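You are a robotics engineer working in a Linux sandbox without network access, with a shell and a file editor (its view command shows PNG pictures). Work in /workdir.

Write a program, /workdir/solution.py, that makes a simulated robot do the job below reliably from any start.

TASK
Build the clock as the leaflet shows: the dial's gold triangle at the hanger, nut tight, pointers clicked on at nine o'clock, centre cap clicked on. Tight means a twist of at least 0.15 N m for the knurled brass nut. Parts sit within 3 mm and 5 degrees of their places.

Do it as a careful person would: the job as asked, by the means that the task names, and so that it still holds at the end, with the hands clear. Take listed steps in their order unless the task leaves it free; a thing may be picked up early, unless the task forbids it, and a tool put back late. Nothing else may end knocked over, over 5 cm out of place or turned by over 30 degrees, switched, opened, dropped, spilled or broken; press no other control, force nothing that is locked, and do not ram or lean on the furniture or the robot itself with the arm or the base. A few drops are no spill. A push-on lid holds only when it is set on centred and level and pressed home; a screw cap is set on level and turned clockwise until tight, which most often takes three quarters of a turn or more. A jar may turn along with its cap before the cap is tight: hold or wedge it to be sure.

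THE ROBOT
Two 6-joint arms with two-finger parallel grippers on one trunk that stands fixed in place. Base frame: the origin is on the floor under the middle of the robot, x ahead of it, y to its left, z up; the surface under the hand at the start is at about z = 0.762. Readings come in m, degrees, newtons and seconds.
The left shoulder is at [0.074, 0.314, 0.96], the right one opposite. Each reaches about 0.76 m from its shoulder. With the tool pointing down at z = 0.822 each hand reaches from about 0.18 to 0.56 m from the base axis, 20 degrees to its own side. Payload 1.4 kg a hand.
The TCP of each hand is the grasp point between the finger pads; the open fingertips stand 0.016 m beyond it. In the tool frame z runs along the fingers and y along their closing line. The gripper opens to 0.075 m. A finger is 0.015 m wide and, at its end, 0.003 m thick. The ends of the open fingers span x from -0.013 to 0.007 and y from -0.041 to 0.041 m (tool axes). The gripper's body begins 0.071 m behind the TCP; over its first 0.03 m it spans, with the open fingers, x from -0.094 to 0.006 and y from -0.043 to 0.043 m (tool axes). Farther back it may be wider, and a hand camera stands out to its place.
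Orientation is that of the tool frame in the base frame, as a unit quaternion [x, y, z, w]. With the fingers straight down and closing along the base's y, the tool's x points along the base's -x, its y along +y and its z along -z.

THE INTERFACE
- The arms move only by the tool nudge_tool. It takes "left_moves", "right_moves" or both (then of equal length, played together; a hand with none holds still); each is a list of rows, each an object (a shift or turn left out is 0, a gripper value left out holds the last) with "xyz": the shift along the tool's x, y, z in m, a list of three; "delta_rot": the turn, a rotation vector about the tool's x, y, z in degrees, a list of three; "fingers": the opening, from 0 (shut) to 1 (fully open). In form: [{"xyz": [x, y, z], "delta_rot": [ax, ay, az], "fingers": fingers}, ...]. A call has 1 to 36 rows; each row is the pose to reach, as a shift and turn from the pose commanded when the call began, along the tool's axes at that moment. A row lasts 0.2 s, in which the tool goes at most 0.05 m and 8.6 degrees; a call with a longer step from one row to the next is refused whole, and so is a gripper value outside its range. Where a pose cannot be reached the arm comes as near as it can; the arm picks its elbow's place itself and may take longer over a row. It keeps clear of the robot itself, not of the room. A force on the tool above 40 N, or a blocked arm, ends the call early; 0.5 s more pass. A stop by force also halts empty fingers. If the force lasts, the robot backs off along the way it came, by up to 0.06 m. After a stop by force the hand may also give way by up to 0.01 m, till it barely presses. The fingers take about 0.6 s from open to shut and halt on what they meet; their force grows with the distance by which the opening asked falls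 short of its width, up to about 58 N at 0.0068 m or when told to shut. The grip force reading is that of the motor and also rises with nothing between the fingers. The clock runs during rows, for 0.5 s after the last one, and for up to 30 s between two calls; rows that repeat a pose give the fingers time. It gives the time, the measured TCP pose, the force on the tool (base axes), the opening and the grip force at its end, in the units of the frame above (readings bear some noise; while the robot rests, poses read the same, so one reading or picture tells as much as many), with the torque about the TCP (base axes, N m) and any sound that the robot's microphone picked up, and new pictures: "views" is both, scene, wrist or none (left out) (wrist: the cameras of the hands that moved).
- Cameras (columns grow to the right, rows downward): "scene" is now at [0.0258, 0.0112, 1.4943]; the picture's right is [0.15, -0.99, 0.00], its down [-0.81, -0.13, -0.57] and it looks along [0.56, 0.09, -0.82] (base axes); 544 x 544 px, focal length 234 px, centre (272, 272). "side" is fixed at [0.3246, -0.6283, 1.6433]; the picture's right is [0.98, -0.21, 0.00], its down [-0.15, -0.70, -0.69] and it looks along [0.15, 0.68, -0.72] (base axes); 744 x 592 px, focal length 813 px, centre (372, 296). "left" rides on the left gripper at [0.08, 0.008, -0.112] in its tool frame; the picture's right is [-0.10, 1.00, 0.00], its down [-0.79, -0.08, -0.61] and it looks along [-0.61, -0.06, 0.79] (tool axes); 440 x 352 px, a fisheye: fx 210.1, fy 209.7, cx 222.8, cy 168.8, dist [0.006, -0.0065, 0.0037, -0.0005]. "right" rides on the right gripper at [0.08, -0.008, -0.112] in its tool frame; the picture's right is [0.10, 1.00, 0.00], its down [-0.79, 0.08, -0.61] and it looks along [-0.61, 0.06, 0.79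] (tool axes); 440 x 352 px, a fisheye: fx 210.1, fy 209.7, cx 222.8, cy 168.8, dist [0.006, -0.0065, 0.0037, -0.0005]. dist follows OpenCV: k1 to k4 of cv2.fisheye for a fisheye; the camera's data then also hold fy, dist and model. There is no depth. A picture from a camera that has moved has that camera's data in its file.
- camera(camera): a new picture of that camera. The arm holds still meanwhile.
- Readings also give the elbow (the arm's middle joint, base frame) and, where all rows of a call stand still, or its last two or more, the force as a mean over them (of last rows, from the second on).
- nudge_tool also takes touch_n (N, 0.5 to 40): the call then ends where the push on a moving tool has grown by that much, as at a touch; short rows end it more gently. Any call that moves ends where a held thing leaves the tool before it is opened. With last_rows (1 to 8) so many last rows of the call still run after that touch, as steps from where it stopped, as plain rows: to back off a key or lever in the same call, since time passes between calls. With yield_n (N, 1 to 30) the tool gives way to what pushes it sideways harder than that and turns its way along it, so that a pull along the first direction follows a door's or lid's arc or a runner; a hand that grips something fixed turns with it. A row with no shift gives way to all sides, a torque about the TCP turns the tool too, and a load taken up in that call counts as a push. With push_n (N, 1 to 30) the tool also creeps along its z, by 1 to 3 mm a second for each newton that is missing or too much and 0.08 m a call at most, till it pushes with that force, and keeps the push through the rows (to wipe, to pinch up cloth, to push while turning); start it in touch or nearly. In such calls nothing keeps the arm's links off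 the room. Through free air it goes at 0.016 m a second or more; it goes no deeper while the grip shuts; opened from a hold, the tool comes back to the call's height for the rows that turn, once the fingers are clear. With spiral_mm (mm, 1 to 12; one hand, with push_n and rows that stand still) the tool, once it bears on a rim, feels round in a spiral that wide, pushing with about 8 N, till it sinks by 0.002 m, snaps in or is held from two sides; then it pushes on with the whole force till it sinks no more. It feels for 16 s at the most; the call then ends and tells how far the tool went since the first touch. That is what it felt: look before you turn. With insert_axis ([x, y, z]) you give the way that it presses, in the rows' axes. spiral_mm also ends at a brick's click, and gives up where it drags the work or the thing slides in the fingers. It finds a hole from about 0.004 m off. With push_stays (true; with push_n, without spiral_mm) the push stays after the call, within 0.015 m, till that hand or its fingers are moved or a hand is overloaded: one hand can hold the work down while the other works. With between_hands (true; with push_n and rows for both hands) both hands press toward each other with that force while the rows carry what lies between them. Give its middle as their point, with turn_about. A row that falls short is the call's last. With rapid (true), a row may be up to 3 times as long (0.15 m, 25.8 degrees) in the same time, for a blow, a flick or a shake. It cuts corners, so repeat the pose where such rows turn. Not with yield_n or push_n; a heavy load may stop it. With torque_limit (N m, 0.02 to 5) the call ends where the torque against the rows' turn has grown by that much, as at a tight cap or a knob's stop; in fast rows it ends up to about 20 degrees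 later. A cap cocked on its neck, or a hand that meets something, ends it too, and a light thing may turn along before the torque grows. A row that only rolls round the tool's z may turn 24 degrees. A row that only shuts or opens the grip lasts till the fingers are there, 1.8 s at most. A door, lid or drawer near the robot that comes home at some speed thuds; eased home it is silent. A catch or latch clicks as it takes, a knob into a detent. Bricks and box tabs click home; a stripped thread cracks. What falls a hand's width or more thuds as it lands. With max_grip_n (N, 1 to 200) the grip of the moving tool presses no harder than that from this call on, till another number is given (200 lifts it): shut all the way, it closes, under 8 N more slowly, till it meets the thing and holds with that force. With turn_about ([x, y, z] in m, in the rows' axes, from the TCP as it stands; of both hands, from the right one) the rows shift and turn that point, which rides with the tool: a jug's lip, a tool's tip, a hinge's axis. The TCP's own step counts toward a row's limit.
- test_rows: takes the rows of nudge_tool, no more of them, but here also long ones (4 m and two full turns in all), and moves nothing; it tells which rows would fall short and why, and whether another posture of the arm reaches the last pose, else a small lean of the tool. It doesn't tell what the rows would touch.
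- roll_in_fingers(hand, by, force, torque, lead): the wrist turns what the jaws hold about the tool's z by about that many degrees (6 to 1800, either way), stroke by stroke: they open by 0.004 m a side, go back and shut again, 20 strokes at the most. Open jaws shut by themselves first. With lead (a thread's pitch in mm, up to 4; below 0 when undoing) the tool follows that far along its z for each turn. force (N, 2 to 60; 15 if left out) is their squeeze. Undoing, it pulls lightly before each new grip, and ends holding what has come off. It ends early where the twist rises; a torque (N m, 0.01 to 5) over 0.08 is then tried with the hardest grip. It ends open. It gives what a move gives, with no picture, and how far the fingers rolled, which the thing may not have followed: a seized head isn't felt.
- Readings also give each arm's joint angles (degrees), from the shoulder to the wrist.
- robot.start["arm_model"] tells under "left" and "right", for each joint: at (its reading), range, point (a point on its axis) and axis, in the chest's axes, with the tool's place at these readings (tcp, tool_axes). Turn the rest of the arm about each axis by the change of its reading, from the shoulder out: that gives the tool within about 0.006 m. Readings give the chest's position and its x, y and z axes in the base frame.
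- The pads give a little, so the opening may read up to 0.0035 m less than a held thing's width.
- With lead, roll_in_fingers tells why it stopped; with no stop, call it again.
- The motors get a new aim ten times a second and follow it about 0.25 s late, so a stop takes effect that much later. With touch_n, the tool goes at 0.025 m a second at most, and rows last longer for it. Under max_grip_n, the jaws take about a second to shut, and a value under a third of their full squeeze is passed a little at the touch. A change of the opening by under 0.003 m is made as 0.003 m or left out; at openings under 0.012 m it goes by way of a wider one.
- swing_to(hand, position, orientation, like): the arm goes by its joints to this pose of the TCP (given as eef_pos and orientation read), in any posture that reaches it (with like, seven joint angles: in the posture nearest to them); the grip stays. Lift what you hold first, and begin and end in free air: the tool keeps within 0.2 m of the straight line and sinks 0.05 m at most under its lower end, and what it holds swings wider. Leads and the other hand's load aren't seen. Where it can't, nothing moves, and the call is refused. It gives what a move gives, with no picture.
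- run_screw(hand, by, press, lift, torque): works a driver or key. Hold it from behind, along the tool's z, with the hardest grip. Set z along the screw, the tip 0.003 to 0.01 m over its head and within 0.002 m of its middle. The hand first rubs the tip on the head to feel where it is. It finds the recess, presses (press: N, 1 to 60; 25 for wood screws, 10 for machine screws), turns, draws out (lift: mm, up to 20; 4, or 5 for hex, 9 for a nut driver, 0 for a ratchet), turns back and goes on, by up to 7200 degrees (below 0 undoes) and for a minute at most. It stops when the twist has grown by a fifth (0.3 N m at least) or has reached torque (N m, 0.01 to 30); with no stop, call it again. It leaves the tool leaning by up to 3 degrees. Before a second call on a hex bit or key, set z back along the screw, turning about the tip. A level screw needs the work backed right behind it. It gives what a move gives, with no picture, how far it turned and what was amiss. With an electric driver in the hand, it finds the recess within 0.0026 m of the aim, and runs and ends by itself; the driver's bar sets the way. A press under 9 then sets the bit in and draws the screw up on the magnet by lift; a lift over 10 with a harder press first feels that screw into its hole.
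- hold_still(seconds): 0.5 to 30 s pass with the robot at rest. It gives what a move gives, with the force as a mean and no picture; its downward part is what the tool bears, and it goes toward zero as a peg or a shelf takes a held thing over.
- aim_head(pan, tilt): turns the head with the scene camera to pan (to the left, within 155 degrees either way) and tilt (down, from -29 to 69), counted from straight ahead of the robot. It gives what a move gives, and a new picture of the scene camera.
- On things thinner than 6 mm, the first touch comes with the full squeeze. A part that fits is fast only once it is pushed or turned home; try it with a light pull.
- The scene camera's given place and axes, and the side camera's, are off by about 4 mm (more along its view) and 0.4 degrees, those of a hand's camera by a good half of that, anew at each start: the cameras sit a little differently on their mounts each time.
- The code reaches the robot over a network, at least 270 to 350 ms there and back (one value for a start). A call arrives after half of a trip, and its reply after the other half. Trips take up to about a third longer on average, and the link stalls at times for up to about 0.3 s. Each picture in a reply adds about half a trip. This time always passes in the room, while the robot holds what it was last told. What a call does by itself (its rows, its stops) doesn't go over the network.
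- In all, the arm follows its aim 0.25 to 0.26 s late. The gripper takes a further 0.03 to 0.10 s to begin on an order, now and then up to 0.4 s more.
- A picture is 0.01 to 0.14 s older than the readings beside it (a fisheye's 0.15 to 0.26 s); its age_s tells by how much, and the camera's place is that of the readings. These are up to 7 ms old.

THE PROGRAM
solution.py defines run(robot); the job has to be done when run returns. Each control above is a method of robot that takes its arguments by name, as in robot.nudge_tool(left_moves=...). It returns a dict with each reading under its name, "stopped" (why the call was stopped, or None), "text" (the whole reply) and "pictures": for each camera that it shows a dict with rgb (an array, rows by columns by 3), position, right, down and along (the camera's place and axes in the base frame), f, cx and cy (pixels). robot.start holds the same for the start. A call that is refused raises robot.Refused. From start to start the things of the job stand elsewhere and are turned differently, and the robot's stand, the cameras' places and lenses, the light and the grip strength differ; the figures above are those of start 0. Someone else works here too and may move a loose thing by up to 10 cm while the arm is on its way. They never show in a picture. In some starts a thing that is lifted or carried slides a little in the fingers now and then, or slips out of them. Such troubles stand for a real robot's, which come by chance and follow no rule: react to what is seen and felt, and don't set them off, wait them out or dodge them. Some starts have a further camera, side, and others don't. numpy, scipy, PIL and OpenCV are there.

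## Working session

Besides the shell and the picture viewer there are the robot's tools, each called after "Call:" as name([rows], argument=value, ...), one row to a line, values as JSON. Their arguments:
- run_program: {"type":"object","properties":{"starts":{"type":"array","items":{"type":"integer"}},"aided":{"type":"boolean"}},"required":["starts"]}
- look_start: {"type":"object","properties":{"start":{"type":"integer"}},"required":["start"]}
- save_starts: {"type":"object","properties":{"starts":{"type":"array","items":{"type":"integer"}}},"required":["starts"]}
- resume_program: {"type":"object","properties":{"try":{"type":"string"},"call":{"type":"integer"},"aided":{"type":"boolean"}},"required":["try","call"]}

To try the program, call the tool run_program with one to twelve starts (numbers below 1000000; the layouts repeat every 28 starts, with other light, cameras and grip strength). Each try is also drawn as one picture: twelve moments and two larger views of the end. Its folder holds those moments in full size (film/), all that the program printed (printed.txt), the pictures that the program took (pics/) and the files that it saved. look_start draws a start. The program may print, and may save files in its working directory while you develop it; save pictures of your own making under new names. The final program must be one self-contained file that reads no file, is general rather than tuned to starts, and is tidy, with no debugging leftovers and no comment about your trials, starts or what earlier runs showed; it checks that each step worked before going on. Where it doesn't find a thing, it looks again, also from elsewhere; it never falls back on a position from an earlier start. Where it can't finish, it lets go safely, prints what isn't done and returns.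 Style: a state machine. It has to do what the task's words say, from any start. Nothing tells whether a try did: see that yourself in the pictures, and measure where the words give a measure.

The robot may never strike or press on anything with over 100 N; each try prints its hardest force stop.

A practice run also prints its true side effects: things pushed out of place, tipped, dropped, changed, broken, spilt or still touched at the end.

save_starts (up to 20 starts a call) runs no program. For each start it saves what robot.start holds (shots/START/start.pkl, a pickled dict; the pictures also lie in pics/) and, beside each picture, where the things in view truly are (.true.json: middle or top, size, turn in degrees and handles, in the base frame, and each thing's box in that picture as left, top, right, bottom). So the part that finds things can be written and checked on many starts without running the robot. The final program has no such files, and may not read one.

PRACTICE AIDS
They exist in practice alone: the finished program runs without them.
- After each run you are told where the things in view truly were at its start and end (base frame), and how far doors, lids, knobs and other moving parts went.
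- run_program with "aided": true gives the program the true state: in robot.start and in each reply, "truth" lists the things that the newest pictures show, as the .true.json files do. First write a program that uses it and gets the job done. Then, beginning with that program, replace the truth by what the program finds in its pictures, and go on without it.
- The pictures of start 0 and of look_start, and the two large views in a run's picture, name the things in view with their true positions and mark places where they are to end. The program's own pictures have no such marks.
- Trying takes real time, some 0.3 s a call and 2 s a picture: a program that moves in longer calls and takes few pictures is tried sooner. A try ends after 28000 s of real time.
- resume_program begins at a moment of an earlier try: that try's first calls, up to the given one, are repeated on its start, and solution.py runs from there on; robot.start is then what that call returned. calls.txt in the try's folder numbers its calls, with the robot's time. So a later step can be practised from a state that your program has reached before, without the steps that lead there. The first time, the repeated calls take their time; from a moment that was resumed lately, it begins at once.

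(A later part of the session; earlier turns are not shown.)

Call:
run_program(starts=[0,1,2,3,4,5,6,7,8,9,10,11], aided=true)

```text
start 0: the program ran to its end; ended at 478 s after 273 calls; force stops 0; side effects: none; picture: runs/042_start0/film.png
truly, at the start (base frame, m): black rubber spacer middle [0.555, 0.325, 0.759], turned -104.0 degrees; poured clock dial middle [0.547, 0.461, 0.797], turned -34.0 degrees; brass washer middle [0.463, 0.348, 0.758], turned -104.0 degrees; knurled brass nut middle [0.583, -0.049, 0.761], turned -92.0 degrees; short hour pointer middle [0.579, -0.172, 0.76], turned -92.0 degrees; long minute pointer middle [0.491, -0.152, 0.76], turned -92.0 degrees; brass centre cap middle [0.488, -0.046, 0.762], turned -92.0 degrees; gold bottle lid middle [0.293, -0.501, 0.778], turned to 0.0 degrees (shut 0.0, open 150.0); gold bottle cap middle [0.293, -0.511, 0.778], turned 2.0 degrees; berry bottle lid middle [0.193, -0.505, 0.778], turned to 0.0 degrees (shut 0.0, open 150.0); berry bottle cap middle [0.194, -0.515, 0.778], turned 6.0 degrees; gold paint bottle middle [0.295, -0.555, 0.778], turned 2.0 degrees; copper jar cap middle [0.14, -0.514, 0.787], turned 2.0 degrees; berry paint bottle middle [0.199, -0.558, 0.778], turned 6.0 degrees; copper paint jar middle [0.142, -0.558, 0.787], turned 2.0 degrees; gold stir stick middle [0.261, -0.669, 0.831], turned -83.0 degrees
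truly, at the end (base frame, m): black rubber spacer middle [0.555, 0.325, 0.759], turned -104.0 degrees; poured clock dial middle [0.547, 0.461, 0.797], turned -34.0 degrees; brass washer middle [0.463, 0.348, 0.758], turned -104.0 degrees; knurled brass nut middle [0.583, -0.049, 0.761], turned -92.0 degrees; short hour pointer middle [0.579, -0.172, 0.76], turned -92.0 degrees; long minute pointer middle [0.491, -0.152, 0.76], turned -92.0 degrees; brass centre cap middle [0.53, 0.16, 0.861], turned 178.0 degrees; gold bottle lid middle [0.293, -0.501, 0.778], turned to 0.0 degrees (shut 0.0, open 150.0); gold bottle cap middle [0.293, -0.511, 0.778], turned 2.0 degrees; berry bottle lid middle [0.193, -0.505, 0.778], turned to 0.0 degrees (shut 0.0, open 150.0); berry bottle cap middle [0.194, -0.515, 0.778], turned 6.0 degrees; copper jar cap middle [0.14, -0.514, 0.787], turned 2.0 degrees; gold paint bottle middle [0.295, -0.555, 0.778], turned 2.0 degrees; berry paint bottle middle [0.199, -0.558, 0.778], turned 6.0 degrees; copper paint jar middle [0.142, -0.558, 0.787], turned 2.0 degrees; gold stir stick middle [0.261, -0.669, 0.831], turned -83.0 degrees
truly, parts that move: gold bottle lid turns from 0 (shut) to 150 (open) degrees: 0 at the start, 0 to 0 on the way, 0 at the end; berry bottle lid turns from 0 (shut) to 150 (open) degrees: 0 at the start, 0 to 0 on the way, 0 at the end
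drop cap ('U', 0.3, 0, 0, None)
cap: emulated drop
drop cap ('U', 0.55, 0, 0, None)
cap: emulated drop
drop cap ('U', 0.15, 0, 0, None)
cap: emulated drop
drop cap ('U', 0.4, 0, 0, None)
cap: emulated drop
The clock is built.
END call 273 pics 113 real 470 cpu 41

start 1: the program ran to its end; ended at 898 s after 478 calls; force stops 0; side effects: none; picture: runs/042_start1/film.png
truly, at the start (base frame, m): black rubber spacer middle [0.561, 0.167, 0.759], turned -103.0 degrees; poured clock dial middle [0.552, 0.303, 0.797], turned -33.0 degrees; brass washer middle [0.469, 0.189, 0.758], turned -103.0 degrees; knurled brass nut middle [0.592, -0.217, 0.761], turned -85.0 degrees; short hour pointer middle [0.602, -0.34, 0.76], turned -85.0 degrees; long minute pointer middle [0.513, -0.329, 0.76], turned -85.0 degrees; brass centre cap middle [0.498, -0.225, 0.762], turned -85.0 degrees; gold bottle lid middle [0.293, -0.701, 0.778], turned to 0.0 degrees (shut 0.0, open 150.0); berry bottle lid middle [0.193, -0.705, 0.778], turned to 0.0 degrees (shut 0.0, open 150.0); gold bottle cap middle [0.293, -0.711, 0.778], turned 2.0 degrees; berry bottle cap middle [0.194, -0.715, 0.778], turned 6.0 degrees; copper jar cap middle [0.14, -0.714, 0.787], turned 2.0 degrees; violet bottle lid middle [0.089, -0.705, 0.778], turned to 0.0 degrees (shut 0.0, open 150.0); violet bottle cap middle [0.09, -0.715, 0.778], turned 4.0 degrees; gold paint bottle middle [0.295, -0.755, 0.778], turned 2.0 degrees; berry paint bottle middle [0.199, -0.758, 0.778], turned 6.0 degrees
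truly, at the end (base frame, m): black rubber spacer middle [0.561, 0.167, 0.759], turned -103.0 degrees; poured clock dial middle [0.552, 0.303, 0.797], turned -33.0 degrees; brass washer middle [0.469, 0.189, 0.758], turned -103.0 degrees; knurled brass nut middle [0.595, -0.224, 0.761], turned -86.0 degrees; short hour pointer middle [0.574, -0.224, 0.756], turned -50.0 degrees; long minute pointer middle [0.514, -0.333, 0.76], turned -86.0 degrees; brass centre cap middle [0.5, -0.229, 0.762], turned -86.0 degrees; gold bottle lid middle [0.293, -0.701, 0.778], turned to 0.0 degrees (shut 0.0, open 150.0); gold bottle cap middle [0.293, -0.711, 0.778], turned 2.0 degrees; berry bottle lid middle [0.193, -0.705, 0.778], turned to 0.0 degrees (shut 0.0, open 150.0); berry bottle cap middle [0.194, -0.715, 0.778], turned 6.0 degrees; copper jar cap middle [0.14, -0.714, 0.787], turned 2.0 degrees; violet bottle lid middle [0.089, -0.705, 0.778], turned to 0.0 degrees (shut 0.0, open 150.0); gold paint bottle middle [0.295, -0.755, 0.778], turned 2.0 degrees; violet bottle cap middle [0.09, -0.715, 0.778], turned 4.0 degrees; berry paint bottle middle [0.199, -0.758, 0.778], turned 6.0 degrees
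truly, parts that move: gold bottle lid turns from 0 (shut) to 150 (open) degrees: 0 at the start, 0 to 0 on the way, 0 at the end; berry bottle lid turns from 0 (shut) to 150 (open) degrees: 0 at the start, 0 to 0 on the way, 0 at the end; violet bottle lid turns from 0 (shut) to 150 (open) degrees: 0 at the start, 0 to 0 on the way, 0 at the end; teal bottle lid turns from 0 (shut) to 150 (open) degrees: 0 at the start, 0 to 0 on the way, 0 at the end; medium pump slides from 0 (shut) to 18 (open) mm: -0 at the start, -0 to -0 on the way, -0 at the end
drop hour pointer ('U', 0.2, 0, 0, None)
hour pointer: emulated drop
drop hour pointer ('U', 0.5, 0, 0, None)
hour pointer: emulated drop
drop hour pointer ('U', 0.35, 0, 0, None)
hour pointer: emulated drop
hour pointer: the right hand does not settle in its place
hour pointer: the right hand does not settle in its place
hour pointer: the right hand does not settle in its place
GAVE UP hour pointer
Not done: the hour pointer is not fitted.
END call 478 pics 225 real 1132 cpu 233

start 2: the program ran to its end; ended at 242 s after 103 calls; force stops 0; side effects: none; picture: runs/042_start2/film.png
truly, at the start (base frame, m): black rubber spacer middle [0.569, 0.214, 0.759], turned -96.0 degrees; poured clock dial middle [0.542, 0.347, 0.797], turned -26.0 degrees; brass washer middle [0.474, 0.223, 0.758], turned -96.0 degrees; knurled brass nut middle [0.6, -0.179, 0.761], turned -91.0 degrees; short hour pointer middle [0.598, -0.302, 0.76], turned -91.0 degrees; long minute pointer middle [0.51, -0.282, 0.76], turned -91.0 degrees; brass centre cap middle [0.505, -0.177, 0.762], turned -91.0 degrees; gold bottle lid middle [0.293, -0.651, 0.778], turned to 0.0 degrees (shut 0.0, open 150.0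); gold bottle cap middle [0.293, -0.661, 0.778], turned 2.0 degrees; berry bottle lid middle [0.193, -0.655, 0.778], turned to 0.0 degrees (shut 0.0, open 150.0); berry bottle cap middle [0.194, -0.665, 0.778], turned 6.0 degrees; copper jar cap middle [0.14, -0.664, 0.787], turned 2.0 degrees; gold paint bottle middle [0.295, -0.705, 0.778], turned 2.0 degrees; berry paint bottle middle [0.199, -0.708, 0.778], turned 6.0 degrees; violet bottle lid middle [0.089, -0.655, 0.778], turned to 0.0 degrees (shut 0.0, open 150.0); violet bottle cap middle [0.09, -0.665, 0.778], turned 4.0 degrees
truly, at the end (base frame, m): black rubber spacer middle [0.569, 0.214, 0.759], turned -96.0 degrees; poured clock dial middle [0.542, 0.347, 0.797], turned -26.0 degrees; brass washer middle [0.474, 0.223, 0.758], turned -96.0 degrees; knurled brass nut middle [0.6, -0.179, 0.761], turned -91.0 degrees; short hour pointer middle [0.598, -0.302, 0.76], turned -91.0 degrees; long minute pointer middle [0.52, -0.249, 0.751], turned 73.0 degrees; brass centre cap middle [0.505, -0.177, 0.762], turned -91.0 degrees; gold bottle lid middle [0.293, -0.651, 0.778], turned to 0.0 degrees (shut 0.0, open 150.0); berry bottle lid middle [0.193, -0.655, 0.778], turned to 0.0 degrees (shut 0.0, open 150.0); gold bottle cap middle [0.293, -0.661, 0.778], turned 2.0 degrees; berry bottle cap middle [0.194, -0.665, 0.778], turned 6.0 degrees; copper jar cap middle [0.14, -0.664, 0.787], turned 2.0 degrees; violet bottle lid middle [0.089, -0.655, 0.778], turned to 0.0 degrees (shut 0.0, open 150.0); gold paint bottle middle [0.295, -0.705, 0.778], turned 2.0 degrees; berry paint bottle middle [0.199, -0.708, 0.778], turned 6.0 degrees; violet bottle cap middle [0.09, -0.665, 0.778], turned 4.0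 degrees
truly, parts that move: gold bottle lid turns from 0 (shut) to 150 (open) degrees: 0 at the start, 0 to 0 on the way, 0 at the end; berry bottle lid turns from 0 (shut) to 150 (open) degrees: 0 at the start, 0 to 0 on the way, 0 at the end; violet bottle lid turns from 0 (shut) to 150 (open) degrees: 0 at the start, 0 to 0 on the way, 0 at the end; teal bottle lid turns from 0 (shut) to 150 (open) degrees: 0 at the start, 0 to 0 on the way, 0 at the end; medium pump slides from 0 (shut) to 18 (open) mm: -0 at the start, -0 to -0 on the way, -0 at the end
drop minute pointer ('U', 0.1, 0, 0, None)
minute pointer: emulated drop
minute pointer: it lies upside down
minute pointer: it lies upside down
minute pointer: it lies upside down
GAVE UP minute pointer
Not done: the minute pointer is not fitted.
END call 103 pics 40 real 268 cpu 59

start 3: the program ran to its end; ended at 667 s after 449 calls; force stops 0; side effects: none; picture: runs/042_start3/film.png
truly, at the start (base frame, m): black rubber spacer middle [0.559, 0.249, 0.759], turned -98.0 degrees; poured clock dial middle [0.537, 0.383, 0.797], turned -28.0 degrees; brass washer middle [0.465, 0.262, 0.758], turned -98.0 degrees; knurled brass nut middle [0.588, -0.121, 0.761], turned -87.0 degrees; short hour pointer middle [0.595, -0.244, 0.76], turned -87.0 degrees; long minute pointer middle [0.506, -0.231, 0.76], turned -87.0 degrees; brass centre cap middle [0.494, -0.127, 0.762], turned -87.0 degrees; gold bottle lid middle [0.293, -0.601, 0.778], turned to 0.0 degrees (shut 0.0, open 150.0); gold bottle cap middle [0.293, -0.611, 0.778], turned 2.0 degrees; berry bottle lid middle [0.193, -0.605, 0.778], turned to 0.0 degrees (shut 0.0, open 150.0); berry bottle cap middle [0.194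, -0.615, 0.778], turned 6.0 degrees; copper jar cap middle [0.14, -0.614, 0.787], turned 2.0 degrees; gold paint bottle middle [0.295, -0.655, 0.778], turned 2.0 degrees; berry paint bottle middle [0.199, -0.658, 0.778], turned 6.0 degrees; violet bottle lid middle [0.089, -0.605, 0.778], turned to 0.0 degrees (shut 0.0, open 150.0); violet bottle cap middle [0.09, -0.615, 0.778], turned 4.0 degrees
truly, at the end (base frame, m): black rubber spacer middle [0.559, 0.249, 0.759], turned -98.0 degrees; poured clock dial middle [0.537, 0.383, 0.797], turned -28.0 degrees; brass washer middle [0.465, 0.262, 0.758], turned -98.0 degrees; knurled brass nut middle [0.53, 0.06, 0.838], turned -104.0 degrees; short hour pointer middle [0.594, -0.245, 0.76], turned -86.0 degrees; long minute pointer middle [0.505, -0.232, 0.76], turned -86.0 degrees; brass centre cap middle [0.492, -0.128, 0.762], turned -86.0 degrees; gold bottle lid middle [0.293, -0.601, 0.778], turned to 0.0 degrees (shut 0.0, open 150.0); gold bottle cap middle [0.293, -0.611, 0.778], turned 2.0 degrees; berry bottle lid middle [0.193, -0.605, 0.778], turned to 0.0 degrees (shut 0.0, open 150.0); berry bottle cap middle [0.194, -0.615, 0.778], turned 6.0 degrees; copper jar cap middle [0.14, -0.614, 0.787], turned 2.0 degrees; gold paint bottle middle [0.295, -0.655, 0.778], turned 2.0 degrees; berry paint bottle middle [0.199, -0.658, 0.778], turned 6.0 degrees; violet bottle lid middle [0.089, -0.605, 0.778], turned to 0.0 degrees (shut 0.0, open 150.0); copper paint jar middle [0.142, -0.658, 0.787], turned 2.0 degrees
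truly, parts that move: gold bottle lid turns from 0 (shut) to 150 (open) degrees: 0 at the start, 0 to 0 on the way, 0 at the end; berry bottle lid turns from 0 (shut) to 150 (open) degrees: 0 at the start, 0 to 0 on the way, 0 at the end; violet bottle lid turns from 0 (shut) to 150 (open) degrees: 0 at the start, 0 to 0 on the way, 0 at the end
drop nut ('U', 0.25, 0, 0, None)
nut: emulated drop
nut: the right hand does not settle in its place
drop nut ('U', 0.5, 0, 0, None)
nut: emulated drop
nut: stopped in row 5 (right hand): the held thing left the tool; the commanded pose is now the measured one
drop nut ('U', 0.4, 0, 0, None)
nut: emulated drop
The clock is built.
END call 448 pics 205 real 615 cpu 40

start 4: the program ran to its end; ended at 424 s after 222 calls; force stops 0; side effects: none; picture: runs/042_start4/film.png
truly, at the start (base frame, m): black rubber spacer middle [0.601, 0.278, 0.759], turned -68.0 degrees; poured clock dial middle [0.516, 0.384, 0.797], turned 2.0 degrees; brass washer middle [0.513, 0.242, 0.758], turned -68.0 degrees; knurled brass nut middle [0.588, -0.144, 0.761], turned -99.0 degrees; short hour pointer middle [0.568, -0.265, 0.76], turned -99.0 degrees; long minute pointer middle [0.484, -0.233, 0.76], turned -99.0 degrees; brass centre cap middle [0.494, -0.128, 0.762], turned -99.0 degrees; gold bottle lid middle [0.293, -0.601, 0.778], turned to 0.0 degrees (shut 0.0, open 150.0); gold bottle cap middle [0.293, -0.611, 0.778], turned 2.0 degrees; berry bottle lid middle [0.193, -0.605, 0.778], turned to 0.0 degrees (shut 0.0, open 150.0); berry bottle cap middle [0.194, -0.615, 0.778], turned 6.0 degrees; copper jar cap middle [0.14, -0.614, 0.787], turned 2.0 degrees; gold paint bottle middle [0.295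, -0.655, 0.778], turned 2.0 degrees; berry paint bottle middle [0.199, -0.658, 0.778], turned 6.0 degrees; violet bottle lid middle [0.089, -0.605, 0.778], turned to 0.0 degrees (shut 0.0, open 150.0); copper paint jar middle [0.142, -0.658, 0.787], turned 2.0 degrees
truly, at the end (base frame, m): black rubber spacer middle [0.601, 0.278, 0.759], turned -68.0 degrees; poured clock dial middle [0.516, 0.384, 0.797], turned 2.0 degrees; brass washer middle [0.513, 0.242, 0.758], turned -68.0 degrees; knurled brass nut middle [0.587, -0.144, 0.761], turned -99.0 degrees; short hour pointer middle [0.567, -0.265, 0.76], turned -99.0 degrees; long minute pointer middle [0.483, -0.234, 0.76], turned -99.0 degrees; brass centre cap middle [0.517, -0.008, 0.755], turned -125.0 degrees; gold bottle lid middle [0.293, -0.601, 0.778], turned to 0.0 degrees (shut 0.0, open 150.0); berry bottle lid middle [0.193, -0.605, 0.778], turned to 0.0 degrees (shut 0.0, open 150.0); gold bottle cap middle [0.293, -0.611, 0.778], turned 2.0 degrees; berry bottle cap middle [0.194, -0.615, 0.778], turned 6.0 degrees; copper jar cap middle [0.14, -0.614, 0.787], turned 2.0 degrees; gold paint bottle middle [0.295, -0.655, 0.778], turned 2.0 degrees; berry paint bottle middle [0.199, -0.658, 0.778], turned 6.0 degrees; violet bottle lid middle [0.089, -0.605, 0.778], turned to 0.0 degrees (shut 0.0, open 150.0); violet bottle cap middle [0.09, -0.615, 0.778], turned 4.0 degrees
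truly, parts that move: gold bottle lid turns from 0 (shut) to 150 (open) degrees: 0 at the start, 0 to 0 on the way, 0 at the end; berry bottle lid turns from 0 (shut) to 150 (open) degrees: 0 at the start, 0 to 0 on the way, 0 at the end; violet bottle lid turns from 0 (shut) to 150 (open) degrees: 0 at the start, 0 to 0 on the way, 0 at the end; teal bottle lid turns from 0 (shut) to 150 (open) degrees: 0 at the start, 0 to 0 on the way, 0 at the end
drop cap ('U', 0.05, 0, 0, 0.05)
cap: emulated drop
drop cap ('U', 0.45, 0, 0, None)
cap: emulated drop
drop cap ('U', 0.6, 0, 0, None)
cap: emulated drop
cap: neither hand can get at it
cap: neither hand can get at it
cap: it cannot be found
GAVE UP cap
Not done: the cap is not fitted.
END call 222 pics 95 real 362 cpu 29

start 5: the program ran to its end; ended at 280 s after 117 calls; force stops 0; side effects: none; picture: runs/042_start5/film.png
truly, at the start (base frame, m): black rubber spacer middle [0.568, 0.238, 0.759], turned -98.0 degrees; poured clock dial middle [0.546, 0.372, 0.797], turned -28.0 degrees; brass washer middle [0.474, 0.251, 0.758], turned -98.0 degrees; knurled brass nut middle [0.574, -0.105, 0.761], turned -82.0 degrees; short hour pointer middle [0.59, -0.227, 0.76], turned -82.0 degrees; long minute pointer middle [0.5, -0.221, 0.76], turned -82.0 degrees; brass centre cap middle [0.48, -0.117, 0.762], turned -82.0 degrees; gold bottle lid middle [0.293, -0.601, 0.778], turned to 0.0 degrees (shut 0.0, open 150.0); gold bottle cap middle [0.293, -0.611, 0.778], turned 2.0 degrees; berry bottle lid middle [0.193, -0.605, 0.778], turned to 0.0 degrees (shut 0.0, open 150.0); berry bottle cap middle [0.194, -0.615, 0.778], turned 6.0 degrees; copper jar cap middle [0.14, -0.614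, 0.787], turned 2.0 degrees; gold paint bottle middle [0.295, -0.655, 0.778], turned 2.0 degrees; berry paint bottle middle [0.199, -0.658, 0.778], turned 6.0 degrees; violet bottle lid middle [0.089, -0.605, 0.778], turned to 0.0 degrees (shut 0.0, open 150.0); copper paint jar middle [0.142, -0.658, 0.787], turned 2.0 degrees
truly, at the end (base frame, m): black rubber spacer middle [0.568, 0.238, 0.759], turned -98.0 degrees; poured clock dial middle [0.546, 0.372, 0.797], turned -28.0 degrees; brass washer middle [0.474, 0.251, 0.758], turned -98.0 degrees; knurled brass nut middle [0.574, -0.105, 0.761], turned -82.0 degrees; short hour pointer middle [0.641, -0.213, 0.748], turned 19.0 degrees; long minute pointer middle [0.5, -0.221, 0.76], turned -82.0 degrees; brass centre cap middle [0.48, -0.117, 0.762], turned -82.0 degrees; gold bottle lid middle [0.293, -0.601, 0.778], turned to 0.0 degrees (shut 0.0, open 150.0); gold bottle cap middle [0.293, -0.611, 0.778], turned 2.0 degrees; berry bottle lid middle [0.193, -0.605, 0.778], turned to 0.0 degrees (shut 0.0, open 150.0); berry bottle cap middle [0.194, -0.615, 0.778], turned 6.0 degrees; copper jar cap middle [0.14, -0.614, 0.787], turned 2.0 degrees; gold paint bottle middle [0.295, -0.655, 0.778], turned 2.0 degrees; berry paint bottle middle [0.199, -0.658, 0.778], turned 6.0 degrees; violet bottle lid middle [0.089, -0.605, 0.778], turned to 0.0 degrees (shut 0.0, open 150.0); copper paint jar middle [0.142, -0.658, 0.787], turned 2.0 degrees
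truly, parts that move: gold bottle lid turns from 0 (shut) to 150 (open) degrees: 0 at the start, 0 to 0 on the way, 0 at the end; berry bottle lid turns from 0 (shut) to 150 (open) degrees: 0 at the start, 0 to 0 on the way, 0 at the end; violet bottle lid turns from 0 (shut) to 150 (open) degrees: 0 at the start, 0 to 0 on the way, 0 at the end; medium pump slides from 0 (shut) to 18 (open) mm: -0 at the start, -0 to -0 on the way, -0 at the end
drop hour pointer ('U', 0.05, 0, 0, 0.05)
hour pointer: emulated drop
hour pointer: it lies upside down
hour pointer: it lies upside down
hour pointer: it lies upside down
GAVE UP hour pointer
Not done: the hour pointer is not fitted.
END call 117 pics 47 real 308 cpu 62

start 6: the program ran to its end; ended at 217 s after 132 calls; force stops 0; side effects: none; picture: runs/042_start6/film.png
truly, at the start (base frame, m): black rubber spacer middle [0.572, 0.233, 0.759], turned -100.0 degrees; poured clock dial middle [0.554, 0.368, 0.797], turned -30.0 degrees; brass washer middle [0.478, 0.249, 0.758], turned -100.0 degrees; knurled brass nut middle [0.588, -0.136, 0.761], turned -98.0 degrees; short hour pointer middle [0.571, -0.258, 0.76], turned -98.0 degrees; long minute pointer middle [0.486, -0.227, 0.76], turned -98.0 degrees; brass centre cap middle [0.494, -0.122, 0.762], turned -98.0 degrees; gold bottle lid middle [0.293, -0.601, 0.778], turned to 0.0 degrees (shut 0.0, open 150.0); gold bottle cap middle [0.293, -0.611, 0.778], turned 2.0 degrees; berry bottle lid middle [0.193, -0.605, 0.778], turned to 0.0 degrees (shut 0.0, open 150.0); berry bottle cap middle [0.194, -0.615, 0.778], turned 6.0 degrees; copper jar cap middle [0.14, -0.614, 0.787], turned 2.0 degrees; gold paint bottle middle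 [0.295, -0.655, 0.778], turned 2.0 degrees; berry paint bottle middle [0.199, -0.658, 0.778], turned 6.0 degrees; violet bottle lid middle [0.089, -0.605, 0.778], turned to 0.0 degrees (shut 0.0, open 150.0); copper paint jar middle [0.142, -0.658, 0.787], turned 2.0 degrees
truly, at the end (base frame, m): black rubber spacer middle [0.58, 0.288, 0.751], turned 91.0 degrees; poured clock dial middle [0.553, 0.369, 0.797], turned -30.0 degrees; brass washer middle [0.475, 0.25, 0.758], turned -100.0 degrees; knurled brass nut middle [0.588, -0.136, 0.761], turned -98.0 degrees; short hour pointer middle [0.571, -0.258, 0.76], turned -98.0 degrees; long minute pointer middle [0.486, -0.227, 0.76], turned -98.0 degrees; brass centre cap middle [0.494, -0.122, 0.762], turned -98.0 degrees; gold bottle lid middle [0.293, -0.601, 0.778], turned to 0.0 degrees (shut 0.0, open 150.0); berry bottle lid middle [0.193, -0.605, 0.778], turned to 0.0 degrees (shut 0.0, open 150.0); gold bottle cap middle [0.293, -0.611, 0.778], turned 2.0 degrees; berry bottle cap middle [0.194, -0.615, 0.778], turned 6.0 degrees; copper jar cap middle [0.14, -0.614, 0.787], turned 2.0 degrees; gold paint bottle middle [0.295, -0.655, 0.778], turned 2.0 degrees; berry paint bottle middle [0.199, -0.658, 0.778], turned 6.0 degrees; violet bottle lid middle [0.089, -0.605, 0.778], turned to 0.0 degrees (shut 0.0, open 150.0); violet bottle cap middle [0.09, -0.615, 0.778], turned 4.0 degrees
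truly, parts that move: gold bottle lid turns from 0 (shut) to 150 (open) degrees: 0 at the start, 0 to 0 on the way, 0 at the end; berry bottle lid turns from 0 (shut) to 150 (open) degrees: 0 at the start, 0 to 0 on the way, 0 at the end; violet bottle lid turns from 0 (shut) to 150 (open) degrees: 0 at the start, 0 to 0 on the way, 0 at the end; teal bottle lid turns from 0 (shut) to 150 (open) degrees: 0 at the start, 0 to 0 on the way, 0 at the end
drop spacer ('U', 0.2, 0, 0, None)
spacer: emulated drop
spacer: neither hand can get at it
spacer: it cannot be found
spacer: it cannot be found
GAVE UP spacer
Not done: the spacer is not fitted; the washer is not fitted.
END call 132 pics 64 real 202 cpu 17

start 7: the program ran to its end; ended at 614 s after 345 calls; force stops 0; side effects: none; picture: runs/042_start7/film.png
truly, at the start (base frame, m): black rubber spacer middle [0.577, 0.246, 0.759], turned -85.0 degrees; poured clock dial middle [0.525, 0.371, 0.797], turned -15.0 degrees; brass washer middle [0.483, 0.237, 0.758], turned -85.0 degrees; knurled brass nut middle [0.6, -0.108, 0.761], turned -95.0 degrees; short hour pointer middle [0.591, -0.231, 0.76], turned -95.0 degrees; long minute pointer middle [0.504, -0.206, 0.76], turned -95.0 degrees; brass centre cap middle [0.506, -0.1, 0.762], turned -95.0 degrees; gold bottle lid middle [0.293, -0.601, 0.778], turned to 0.0 degrees (shut 0.0, open 150.0); gold bottle cap middle [0.293, -0.611, 0.778], turned 2.0 degrees; berry bottle lid middle [0.193, -0.605, 0.778], turned to 0.0 degrees (shut 0.0, open 150.0); berry bottle cap middle [0.194, -0.615, 0.778], turned 6.0 degrees; copper jar cap middle [0.14, -0.614, 0.787], turned 2.0 degrees; gold paint bottle middle [0.295,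 -0.655, 0.778], turned 2.0 degrees; berry paint bottle middle [0.199, -0.658, 0.778], turned 6.0 degrees; violet bottle lid middle [0.089, -0.605, 0.778], turned to 0.0 degrees (shut 0.0, open 150.0); copper paint jar middle [0.142, -0.658, 0.787], turned 2.0 degrees
truly, at the end (base frame, m): black rubber spacer middle [0.577, 0.246, 0.759], turned -85.0 degrees; poured clock dial middle [0.525, 0.371, 0.797], turned -15.0 degrees; brass washer middle [0.483, 0.237, 0.758], turned -85.0 degrees; knurled brass nut middle [0.6, -0.108, 0.761], turned -95.0 degrees; short hour pointer middle [0.591, -0.231, 0.76], turned -95.0 degrees; long minute pointer middle [0.558, 0.061, 0.851], turned -88.0 degrees; brass centre cap middle [0.506, -0.1, 0.762], turned -95.0 degrees; gold bottle lid middle [0.293, -0.601, 0.778], turned to 0.0 degrees (shut 0.0, open 150.0); gold bottle cap middle [0.293, -0.611, 0.778], turned 2.0 degrees; berry bottle lid middle [0.193, -0.605, 0.778], turned to 0.0 degrees (shut 0.0, open 150.0); berry bottle cap middle [0.194, -0.615, 0.778], turned 6.0 degrees; copper jar cap middle [0.14, -0.614, 0.787], turned 2.0 degrees; gold paint bottle middle [0.295, -0.655, 0.778], turned 2.0 degrees; berry paint bottle middle [0.199, -0.658, 0.778], turned 6.0 degrees; violet bottle lid middle [0.089, -0.605, 0.778], turned to 0.0 degrees (shut 0.0, open 150.0); violet bottle cap middle [0.09, -0.615, 0.778], turned 4.0 degrees
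truly, parts that move: gold bottle lid turns from 0 (shut) to 150 (open) degrees: 0 at the start, 0 to 0 on the way, 0 at the end; berry bottle lid turns from 0 (shut) to 150 (open) degrees: 0 at the start, 0 to 0 on the way, 0 at the end; violet bottle lid turns from 0 (shut) to 150 (open) degrees: 0 at the start, 0 to 0 on the way, 0 at the end; teal bottle lid turns from 0 (shut) to 150 (open) degrees: 0 at the start, 0 to 0 on the way, 0 at the end
drop minute pointer ('U', 0.3, 0, 0, None)
minute pointer: emulated drop
drop minute pointer ('U', 0.55, 0, 0, None)
minute pointer: emulated drop
drop minute pointer ('U', 0.02, 0, 0, 0.05)
minute pointer: emulated drop
drop minute pointer ('U', 0.4, 0, 0, None)
minute pointer: emulated drop
The clock is built.
END call 344 pics 153 real 659 cpu 110

start 8: the program ran to its end; ended at 1241 s after 799 calls; force stops 2, the hardest at 44 N; side effects: none; picture: runs/042_start8/film.png
truly, at the start (base frame, m): black rubber spacer middle [0.576, 0.269, 0.759], turned -94.0 degrees; poured clock dial middle [0.544, 0.401, 0.797], turned -24.0 degrees; brass washer middle [0.481, 0.275, 0.758], turned -94.0 degrees; knurled brass nut middle [0.573, -0.062, 0.761], turned -88.0 degrees; short hour pointer middle [0.576, -0.185, 0.76], turned -88.0 degrees; long minute pointer middle [0.487, -0.169, 0.76], turned -88.0 degrees; brass centre cap middle [0.478, -0.064, 0.762], turned -88.0 degrees; clean stir stick middle [0.577, -0.443, 0.839], turned -69.0 degrees; clean stir stick middle [0.604, -0.411, 0.839], turned 171.0 degrees; hands board middle [0.525, -0.138, 0.751], turned -88.0 degrees; stick pot middle [0.6, -0.435, 0.804], turned 0.0 degrees; clean stir stick middle [0.619, -0.451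, 0.839], turned 48.0 degrees; gold bottle lid middle [0.293, -0.551, 0.778], turned to 0.0 degrees (shut 0.0, open 150.0); gold bottle cap middle [0.293, -0.561, 0.778], turned 2.0 degrees; gold paint bottle middle [0.295, -0.605, 0.778], turned 2.0 degrees; berry bottle cap middle [0.194, -0.565, 0.778], turned 6.0 degrees
truly, at the end (base frame, m): 
truly, parts that move: gold bottle lid turns from 0 (shut) to 150 (open) degrees: 0 at the start, 0 to 0 on the way, 0 at the end; violet bottle lid turns from 0 (shut) to 150 (open) degrees: 0 at the start, 0 to 0 on the way, 0 at the end; berry bottle lid turns from 0 (shut) to 150 (open) degrees: 0 at the start, 0 to 0 on the way, 0 at the end; teal bottle lid turns from 0 (shut) to 150 (open) degrees: 0 at the start, 0 to 0 on the way, 0 at the end
drop cap ('U', 0.8, 0, 0, None)
cap: emulated drop
drop cap ('U', 0.5, 0, 0, None)
cap: emulated drop
cap: the fingers closed to 0 mm
cap: it does not show on the clock
cap: the clock does not show in the right camera
GAVE UP cap
Not done: the cap is not fitted.
END call 796 pics 314 real 1459 cpu 91

start 9: the program ran to its end; ended at 606 s after 370 calls; force stops 0; side effects: none; picture: runs/042_start9/film.png
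truly, at the start (base frame, m): black rubber spacer middle [0.597, 0.148, 0.759], turned -87.0 degrees; poured clock dial middle [0.55, 0.275, 0.797], turned -17.0 degrees; brass washer middle [0.502, 0.143, 0.758], turned -87.0 degrees; knurled brass nut middle [0.583, -0.258, 0.761], turned -92.0 degrees; short hour pointer middle [0.58, -0.381, 0.76], turned -92.0 degrees; long minute pointer middle [0.492, -0.36, 0.76], turned -92.0 degrees; brass centre cap middle [0.488, -0.255, 0.762], turned -92.0 degrees; gold bottle lid middle [0.293, -0.701, 0.778], turned to 0.0 degrees (shut 0.0, open 150.0); berry bottle lid middle [0.193, -0.705, 0.778], turned to 0.0 degrees (shut 0.0, open 150.0); gold bottle cap middle [0.293, -0.711, 0.778], turned 2.0 degrees; berry bottle cap middle [0.194, -0.715, 0.778], turned 6.0 degrees; copper jar cap middle [0.14, -0.714, 0.787], turned 2.0 degrees; violet bottle lid middle [0.089, -0.705, 0.778], turned to 0.0 degrees (shut 0.0, open 150.0); violet bottle cap middle [0.09, -0.715, 0.778], turned 4.0 degrees; berry paint bottle middle [0.199, -0.758, 0.778], turned 6.0 degrees; gold paint bottle middle [0.295, -0.755, 0.778], turned 2.0 degrees
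truly, at the end (base frame, m): black rubber spacer middle [0.53, -0.039, 0.82], turned -83.0 degrees; poured clock dial middle [0.531, -0.039, 0.825], turned -88.0 degrees; brass washer middle [0.498, 0.142, 0.758], turned -87.0 degrees; knurled brass nut middle [0.541, -0.144, 0.744], turned -77.0 degrees; short hour pointer middle [0.579, -0.381, 0.76], turned -91.0 degrees; long minute pointer middle [0.491, -0.361, 0.76], turned -91.0 degrees; brass centre cap middle [0.487, -0.256, 0.762], turned -91.0 degrees; gold bottle lid middle [0.293, -0.701, 0.778], turned to 0.0 degrees (shut 0.0, open 150.0); berry bottle lid middle [0.193, -0.705, 0.778], turned to 0.0 degrees (shut 0.0, open 150.0); gold bottle cap middle [0.293, -0.711, 0.778], turned 2.0 degrees; berry bottle cap middle [0.194, -0.715, 0.778], turned 6.0 degrees; copper jar cap middle [0.14, -0.714, 0.787], turned 2.0 degrees; violet bottle lid middle [0.089, -0.705, 0.778], turned to 0.0 degrees (shut 0.0, open 150.0); violet bottle cap middle [0.09, -0.715, 0.778], turned 4.0 degrees; berry paint bottle middle [0.199, -0.758, 0.778], turned 6.0 degrees; gold paint bottle middle [0.295, -0.755, 0.778], turned 2.0 degrees
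truly, parts that move: gold bottle lid turns from 0 (shut) to 150 (open) degrees: 0 at the start, 0 to 0 on the way, 0 at the end; berry bottle lid turns from 0 (shut) to 150 (open) degrees: 0 at the start, 0 to 0 on the way, 0 at the end; violet bottle lid turns from 0 (shut) to 150 (open) degrees: 0 at the start, 0 to 0 on the way, 0 at the end; teal bottle lid turns from 0 (shut) to 150 (open) degrees: 0 at the start, 0 to 0 on the way, 0 at the end
drop nut ('U', 0.8, 0, 0, None)
nut: emulated drop
drop nut ('U', 0.55, 0, 0, None)
nut: emulated drop
nut: something is under the fingers
nut: something is under the fingers
nut: something is under the fingers
GAVE UP nut
Not done: the nut is not fitted.
END call 370 pics 156 real 658 cpu 61

start 10: the program ran to its end; ended at 795 s after 475 calls; force stops 0; side effects: none; picture: runs/042_start10/film.png
truly, at the start (base frame, m): black rubber spacer middle [0.594, 0.265, 0.759], turned -89.0 degrees; poured clock dial middle [0.551, 0.394, 0.797], turned -19.0 degrees; brass washer middle [0.499, 0.262, 0.758], turned -89.0 degrees; knurled brass nut middle [0.58, -0.135, 0.761], turned -88.0 degrees; short hour pointer middle [0.585, -0.258, 0.76], turned -88.0 degrees; long minute pointer middle [0.496, -0.244, 0.76], turned -88.0 degrees; brass centre cap middle [0.485, -0.139, 0.762], turned -88.0 degrees; gold bottle lid middle [0.293, -0.601, 0.778], turned to 0.0 degrees (shut 0.0, open 150.0); gold bottle cap middle [0.293, -0.611, 0.778], turned 2.0 degrees; berry bottle lid middle [0.193, -0.605, 0.778], turned to 0.0 degrees (shut 0.0, open 150.0); berry bottle cap middle [0.194, -0.615, 0.778], turned 6.0 degrees; copper jar cap middle [0.14, -0.614, 0.787], turned 2.0 degrees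; gold paint bottle middle [0.295, -0.655, 0.778], turned 2.0 degrees; berry paint bottle middle [0.199, -0.658, 0.778], turned 6.0 degrees; violet bottle lid middle [0.089, -0.605, 0.778], turned to 0.0 degrees (shut 0.0, open 150.0); copper paint jar middle [0.142, -0.658, 0.787], turned 2.0 degrees
truly, at the end (base frame, m): black rubber spacer middle [0.594, 0.265, 0.759], turned -89.0 degrees; poured clock dial middle [0.551, 0.394, 0.797], turned -19.0 degrees; brass washer middle [0.499, 0.262, 0.758], turned -89.0 degrees; knurled brass nut middle [0.58, -0.135, 0.761], turned -88.0 degrees; short hour pointer middle [0.538, -0.19, 0.751], turned 79.0 degrees; long minute pointer middle [0.558, 0.061, 0.851], turned -88.0 degrees; brass centre cap middle [0.53, 0.06, 0.861], turned -123.0 degrees; gold bottle lid middle [0.293, -0.601, 0.778], turned to 0.0 degrees (shut 0.0, open 150.0); gold bottle cap middle [0.293, -0.611, 0.778], turned 2.0 degrees; berry bottle lid middle [0.193, -0.605, 0.778], turned to 0.0 degrees (shut 0.0, open 150.0); berry bottle cap middle [0.194, -0.615, 0.778], turned 6.0 degrees; copper jar cap middle [0.14, -0.614, 0.787], turned 2.0 degrees; gold paint bottle middle [0.295, -0.655, 0.778], turned 2.0 degrees; berry paint bottle middle [0.199, -0.658, 0.778], turned 6.0 degrees; violet bottle lid middle [0.089, -0.605, 0.778], turned to 0.0 degrees (shut 0.0, open 150.0); violet bottle cap middle [0.09, -0.615, 0.778], turned 4.0 degrees
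truly, parts that move: gold bottle lid turns from 0 (shut) to 150 (open) degrees: 0 at the start, 0 to 0 on the way, 0 at the end; berry bottle lid turns from 0 (shut) to 150 (open) degrees: 0 at the start, 0 to 0 on the way, 0 at the end; violet bottle lid turns from 0 (shut) to 150 (open) degrees: 0 at the start, 0 to 0 on the way, 0 at the end; teal bottle lid turns from 0 (shut) to 150 (open) degrees: 0 at the start, 0 to 0 on the way, 0 at the end; medium pump slides from 0 (shut) to 18 (open) mm: -0 at the start, -0 to -0 on the way, -0 at the end
drop hour pointer ('U', 0.3, 0, 0, None)
hour pointer: emulated drop
hour pointer: it lies upside down
hour pointer: it lies upside down
hour pointer: it lies upside down
GAVE UP hour pointer
drop minute pointer ('U', 0.2, 0, 0, None)
minute pointer: emulated drop
drop cap ('U', 0.2, 0, 0, None)
cap: emulated drop
drop cap ('U', 0.5, 0, 0, None)
cap: emulated drop
The clock is built.
END call 473 pics 207 real 879 cpu 108

start 11: the program ran to its end; ended at 1565 s after 1017 calls; force stops 0; side effects: none; picture: runs/042_start11/film.png
truly, at the start (base frame, m): black rubber spacer middle [0.564, 0.262, 0.759], turned -94.0 degrees; poured clock dial middle [0.534, 0.394, 0.797], turned -24.0 degrees; brass washer middle [0.469, 0.269, 0.758], turned -94.0 degrees; knurled brass nut middle [0.572, -0.134, 0.761], turned -87.0 degrees; short hour pointer middle [0.578, -0.257, 0.76], turned -87.0 degrees; long minute pointer middle [0.489, -0.243, 0.76], turned -87.0 degrees; brass centre cap middle [0.478, -0.138, 0.762], turned -87.0 degrees; gold bottle lid middle [0.293, -0.601, 0.778], turned to 0.0 degrees (shut 0.0, open 150.0); gold bottle cap middle [0.293, -0.611, 0.778], turned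 2.0 degrees; berry bottle lid middle [0.193, -0.605, 0.778], turned to 0.0 degrees (shut 0.0, open 150.0); berry bottle cap middle [0.194, -0.615, 0.778], turned 6.0 degrees; copper jar cap middle [0.14, -0.614, 0.787], turned 2.0 degrees; gold paint bottle middle [0.295, -0.655, 0.778], turned 2.0 degrees; clock movement middle [0.565, 0.06, 0.831], turned -90.0 degrees; berry paint bottle middle [0.199, -0.658, 0.778], turned 6.0 degrees; violet bottle lid middle [0.089, -0.605, 0.778], turned to 0.0 degrees (shut 0.0, open 150.0)
truly, at the end (base frame, m): black rubber spacer middle [0.564, 0.263, 0.759], turned -94.0 degrees; poured clock dial middle [0.535, 0.395, 0.797], turned -24.0 degrees; brass washer middle [0.529, 0.06, 0.819], turned -43.0 degrees; knurled brass nut middle [0.53, 0.06, 0.838], turned 4.0 degrees; short hour pointer middle [0.577, -0.255, 0.76], turned -87.0 degrees; long minute pointer middle [0.488, -0.241, 0.76], turned -87.0 degrees; brass centre cap middle [0.53, 0.06, 0.861], turned -162.0 degrees; berry bottle lid middle [0.193, -0.605, 0.778], turned to 0.0 degrees (shut 0.0, open 150.0); gold bottle lid middle [0.293, -0.601, 0.778], turned to 0.0 degrees (shut 0.0, open 150.0); berry bottle cap middle [0.194, -0.615, 0.778], turned 6.0 degrees; gold bottle cap middle [0.293, -0.611, 0.778], turned 2.0 degrees; copper jar cap middle [0.14, -0.614, 0.787], turned 2.0 degrees; violet bottle lid middle [0.089, -0.605, 0.778], turned to 0.0 degrees (shut 0.0, open 150.0); berry paint bottle middle [0.199, -0.658, 0.778], turned 6.0 degrees; violet bottle cap middle [0.09, -0.615, 0.778], turned 4.0 degrees; gold paint bottle middle [0.295, -0.655, 0.778], turned 2.0 degrees
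truly, parts that move: gold bottle lid turns from 0 (shut) to 150 (open) degrees: 0 at the start, 0 to 0 on the way, 0 at the end; berry bottle lid turns from 0 (shut) to 150 (open) degrees: 0 at the start, 0 to 0 on the way, 0 at the end; violet bottle lid turns from 0 (shut) to 150 (open) degrees: 0 at the start, 0 to 0 on the way, 0 at the end; teal bottle lid turns from 0 (shut) to 150 (open) degrees: 0 at the start, 0 to 0 on the way, 0 at the end
drop washer ('U', 0.3, 0, 0, None)
washer: emulated drop
washer: the fingers closed to 0 mm
nut: stopped in row 10 (right hand): the held thing left the tool; the commanded pose is now the measured one
nut: it does not show on the pointer board
drop nut ('U', 0.4, 0, 0, None)
nut: emulated drop
nut: stopped in row 6 (right hand): the held thing left the tool; the commanded pose is now the measured one
nut: something is under the fingers
drop cap ('U', 0.35, 0, 0, None)
cap: emulated drop
drop cap ('U', 0.1, 0, 0, None)
cap: emulated drop
cap: the fingers closed to 12 mm
cap: stopped in row 9 (right hand): the held thing left the tool; the commanded pose is now the measured one
The clock is built.
END call 1014 pics 468 real 1683 cpu 122
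```

```bash
cd /workdir && cat lg2.py
```

```text
import sys,re
L=open(sys.argv[1]).read().split('\n'); lastT=None; ms=0
for i,l in enumerate(L):
    s=re.sub(r'  +',' ',l.strip())
    if s.startswith('=='):
        ms=0
        if s.startswith(('== recover','== survey','== calib','== finish','== report','== give')): continue
        s=' '.join(s.split()[:4])
    if s.startswith(('sight','leads','lead ','plan','pulse','found','shown','dial ','press','stroke','HEARD','END','sink')) or 'emulated' in s: continue
    if s.startswith('fuse') and ' s0.00' in s: continue
    if s.startswith('fuse'): s=s.split('gap')[0]
    if s.startswith('measure'):
        ms+=1
        if ms>1 and ' k ' not in s: continue
    if s.startswith('T '):
        k=s.split('[0.')[0]
        if k==lastT: continue
        lastT=s=k
    print(i,s[:125])
```

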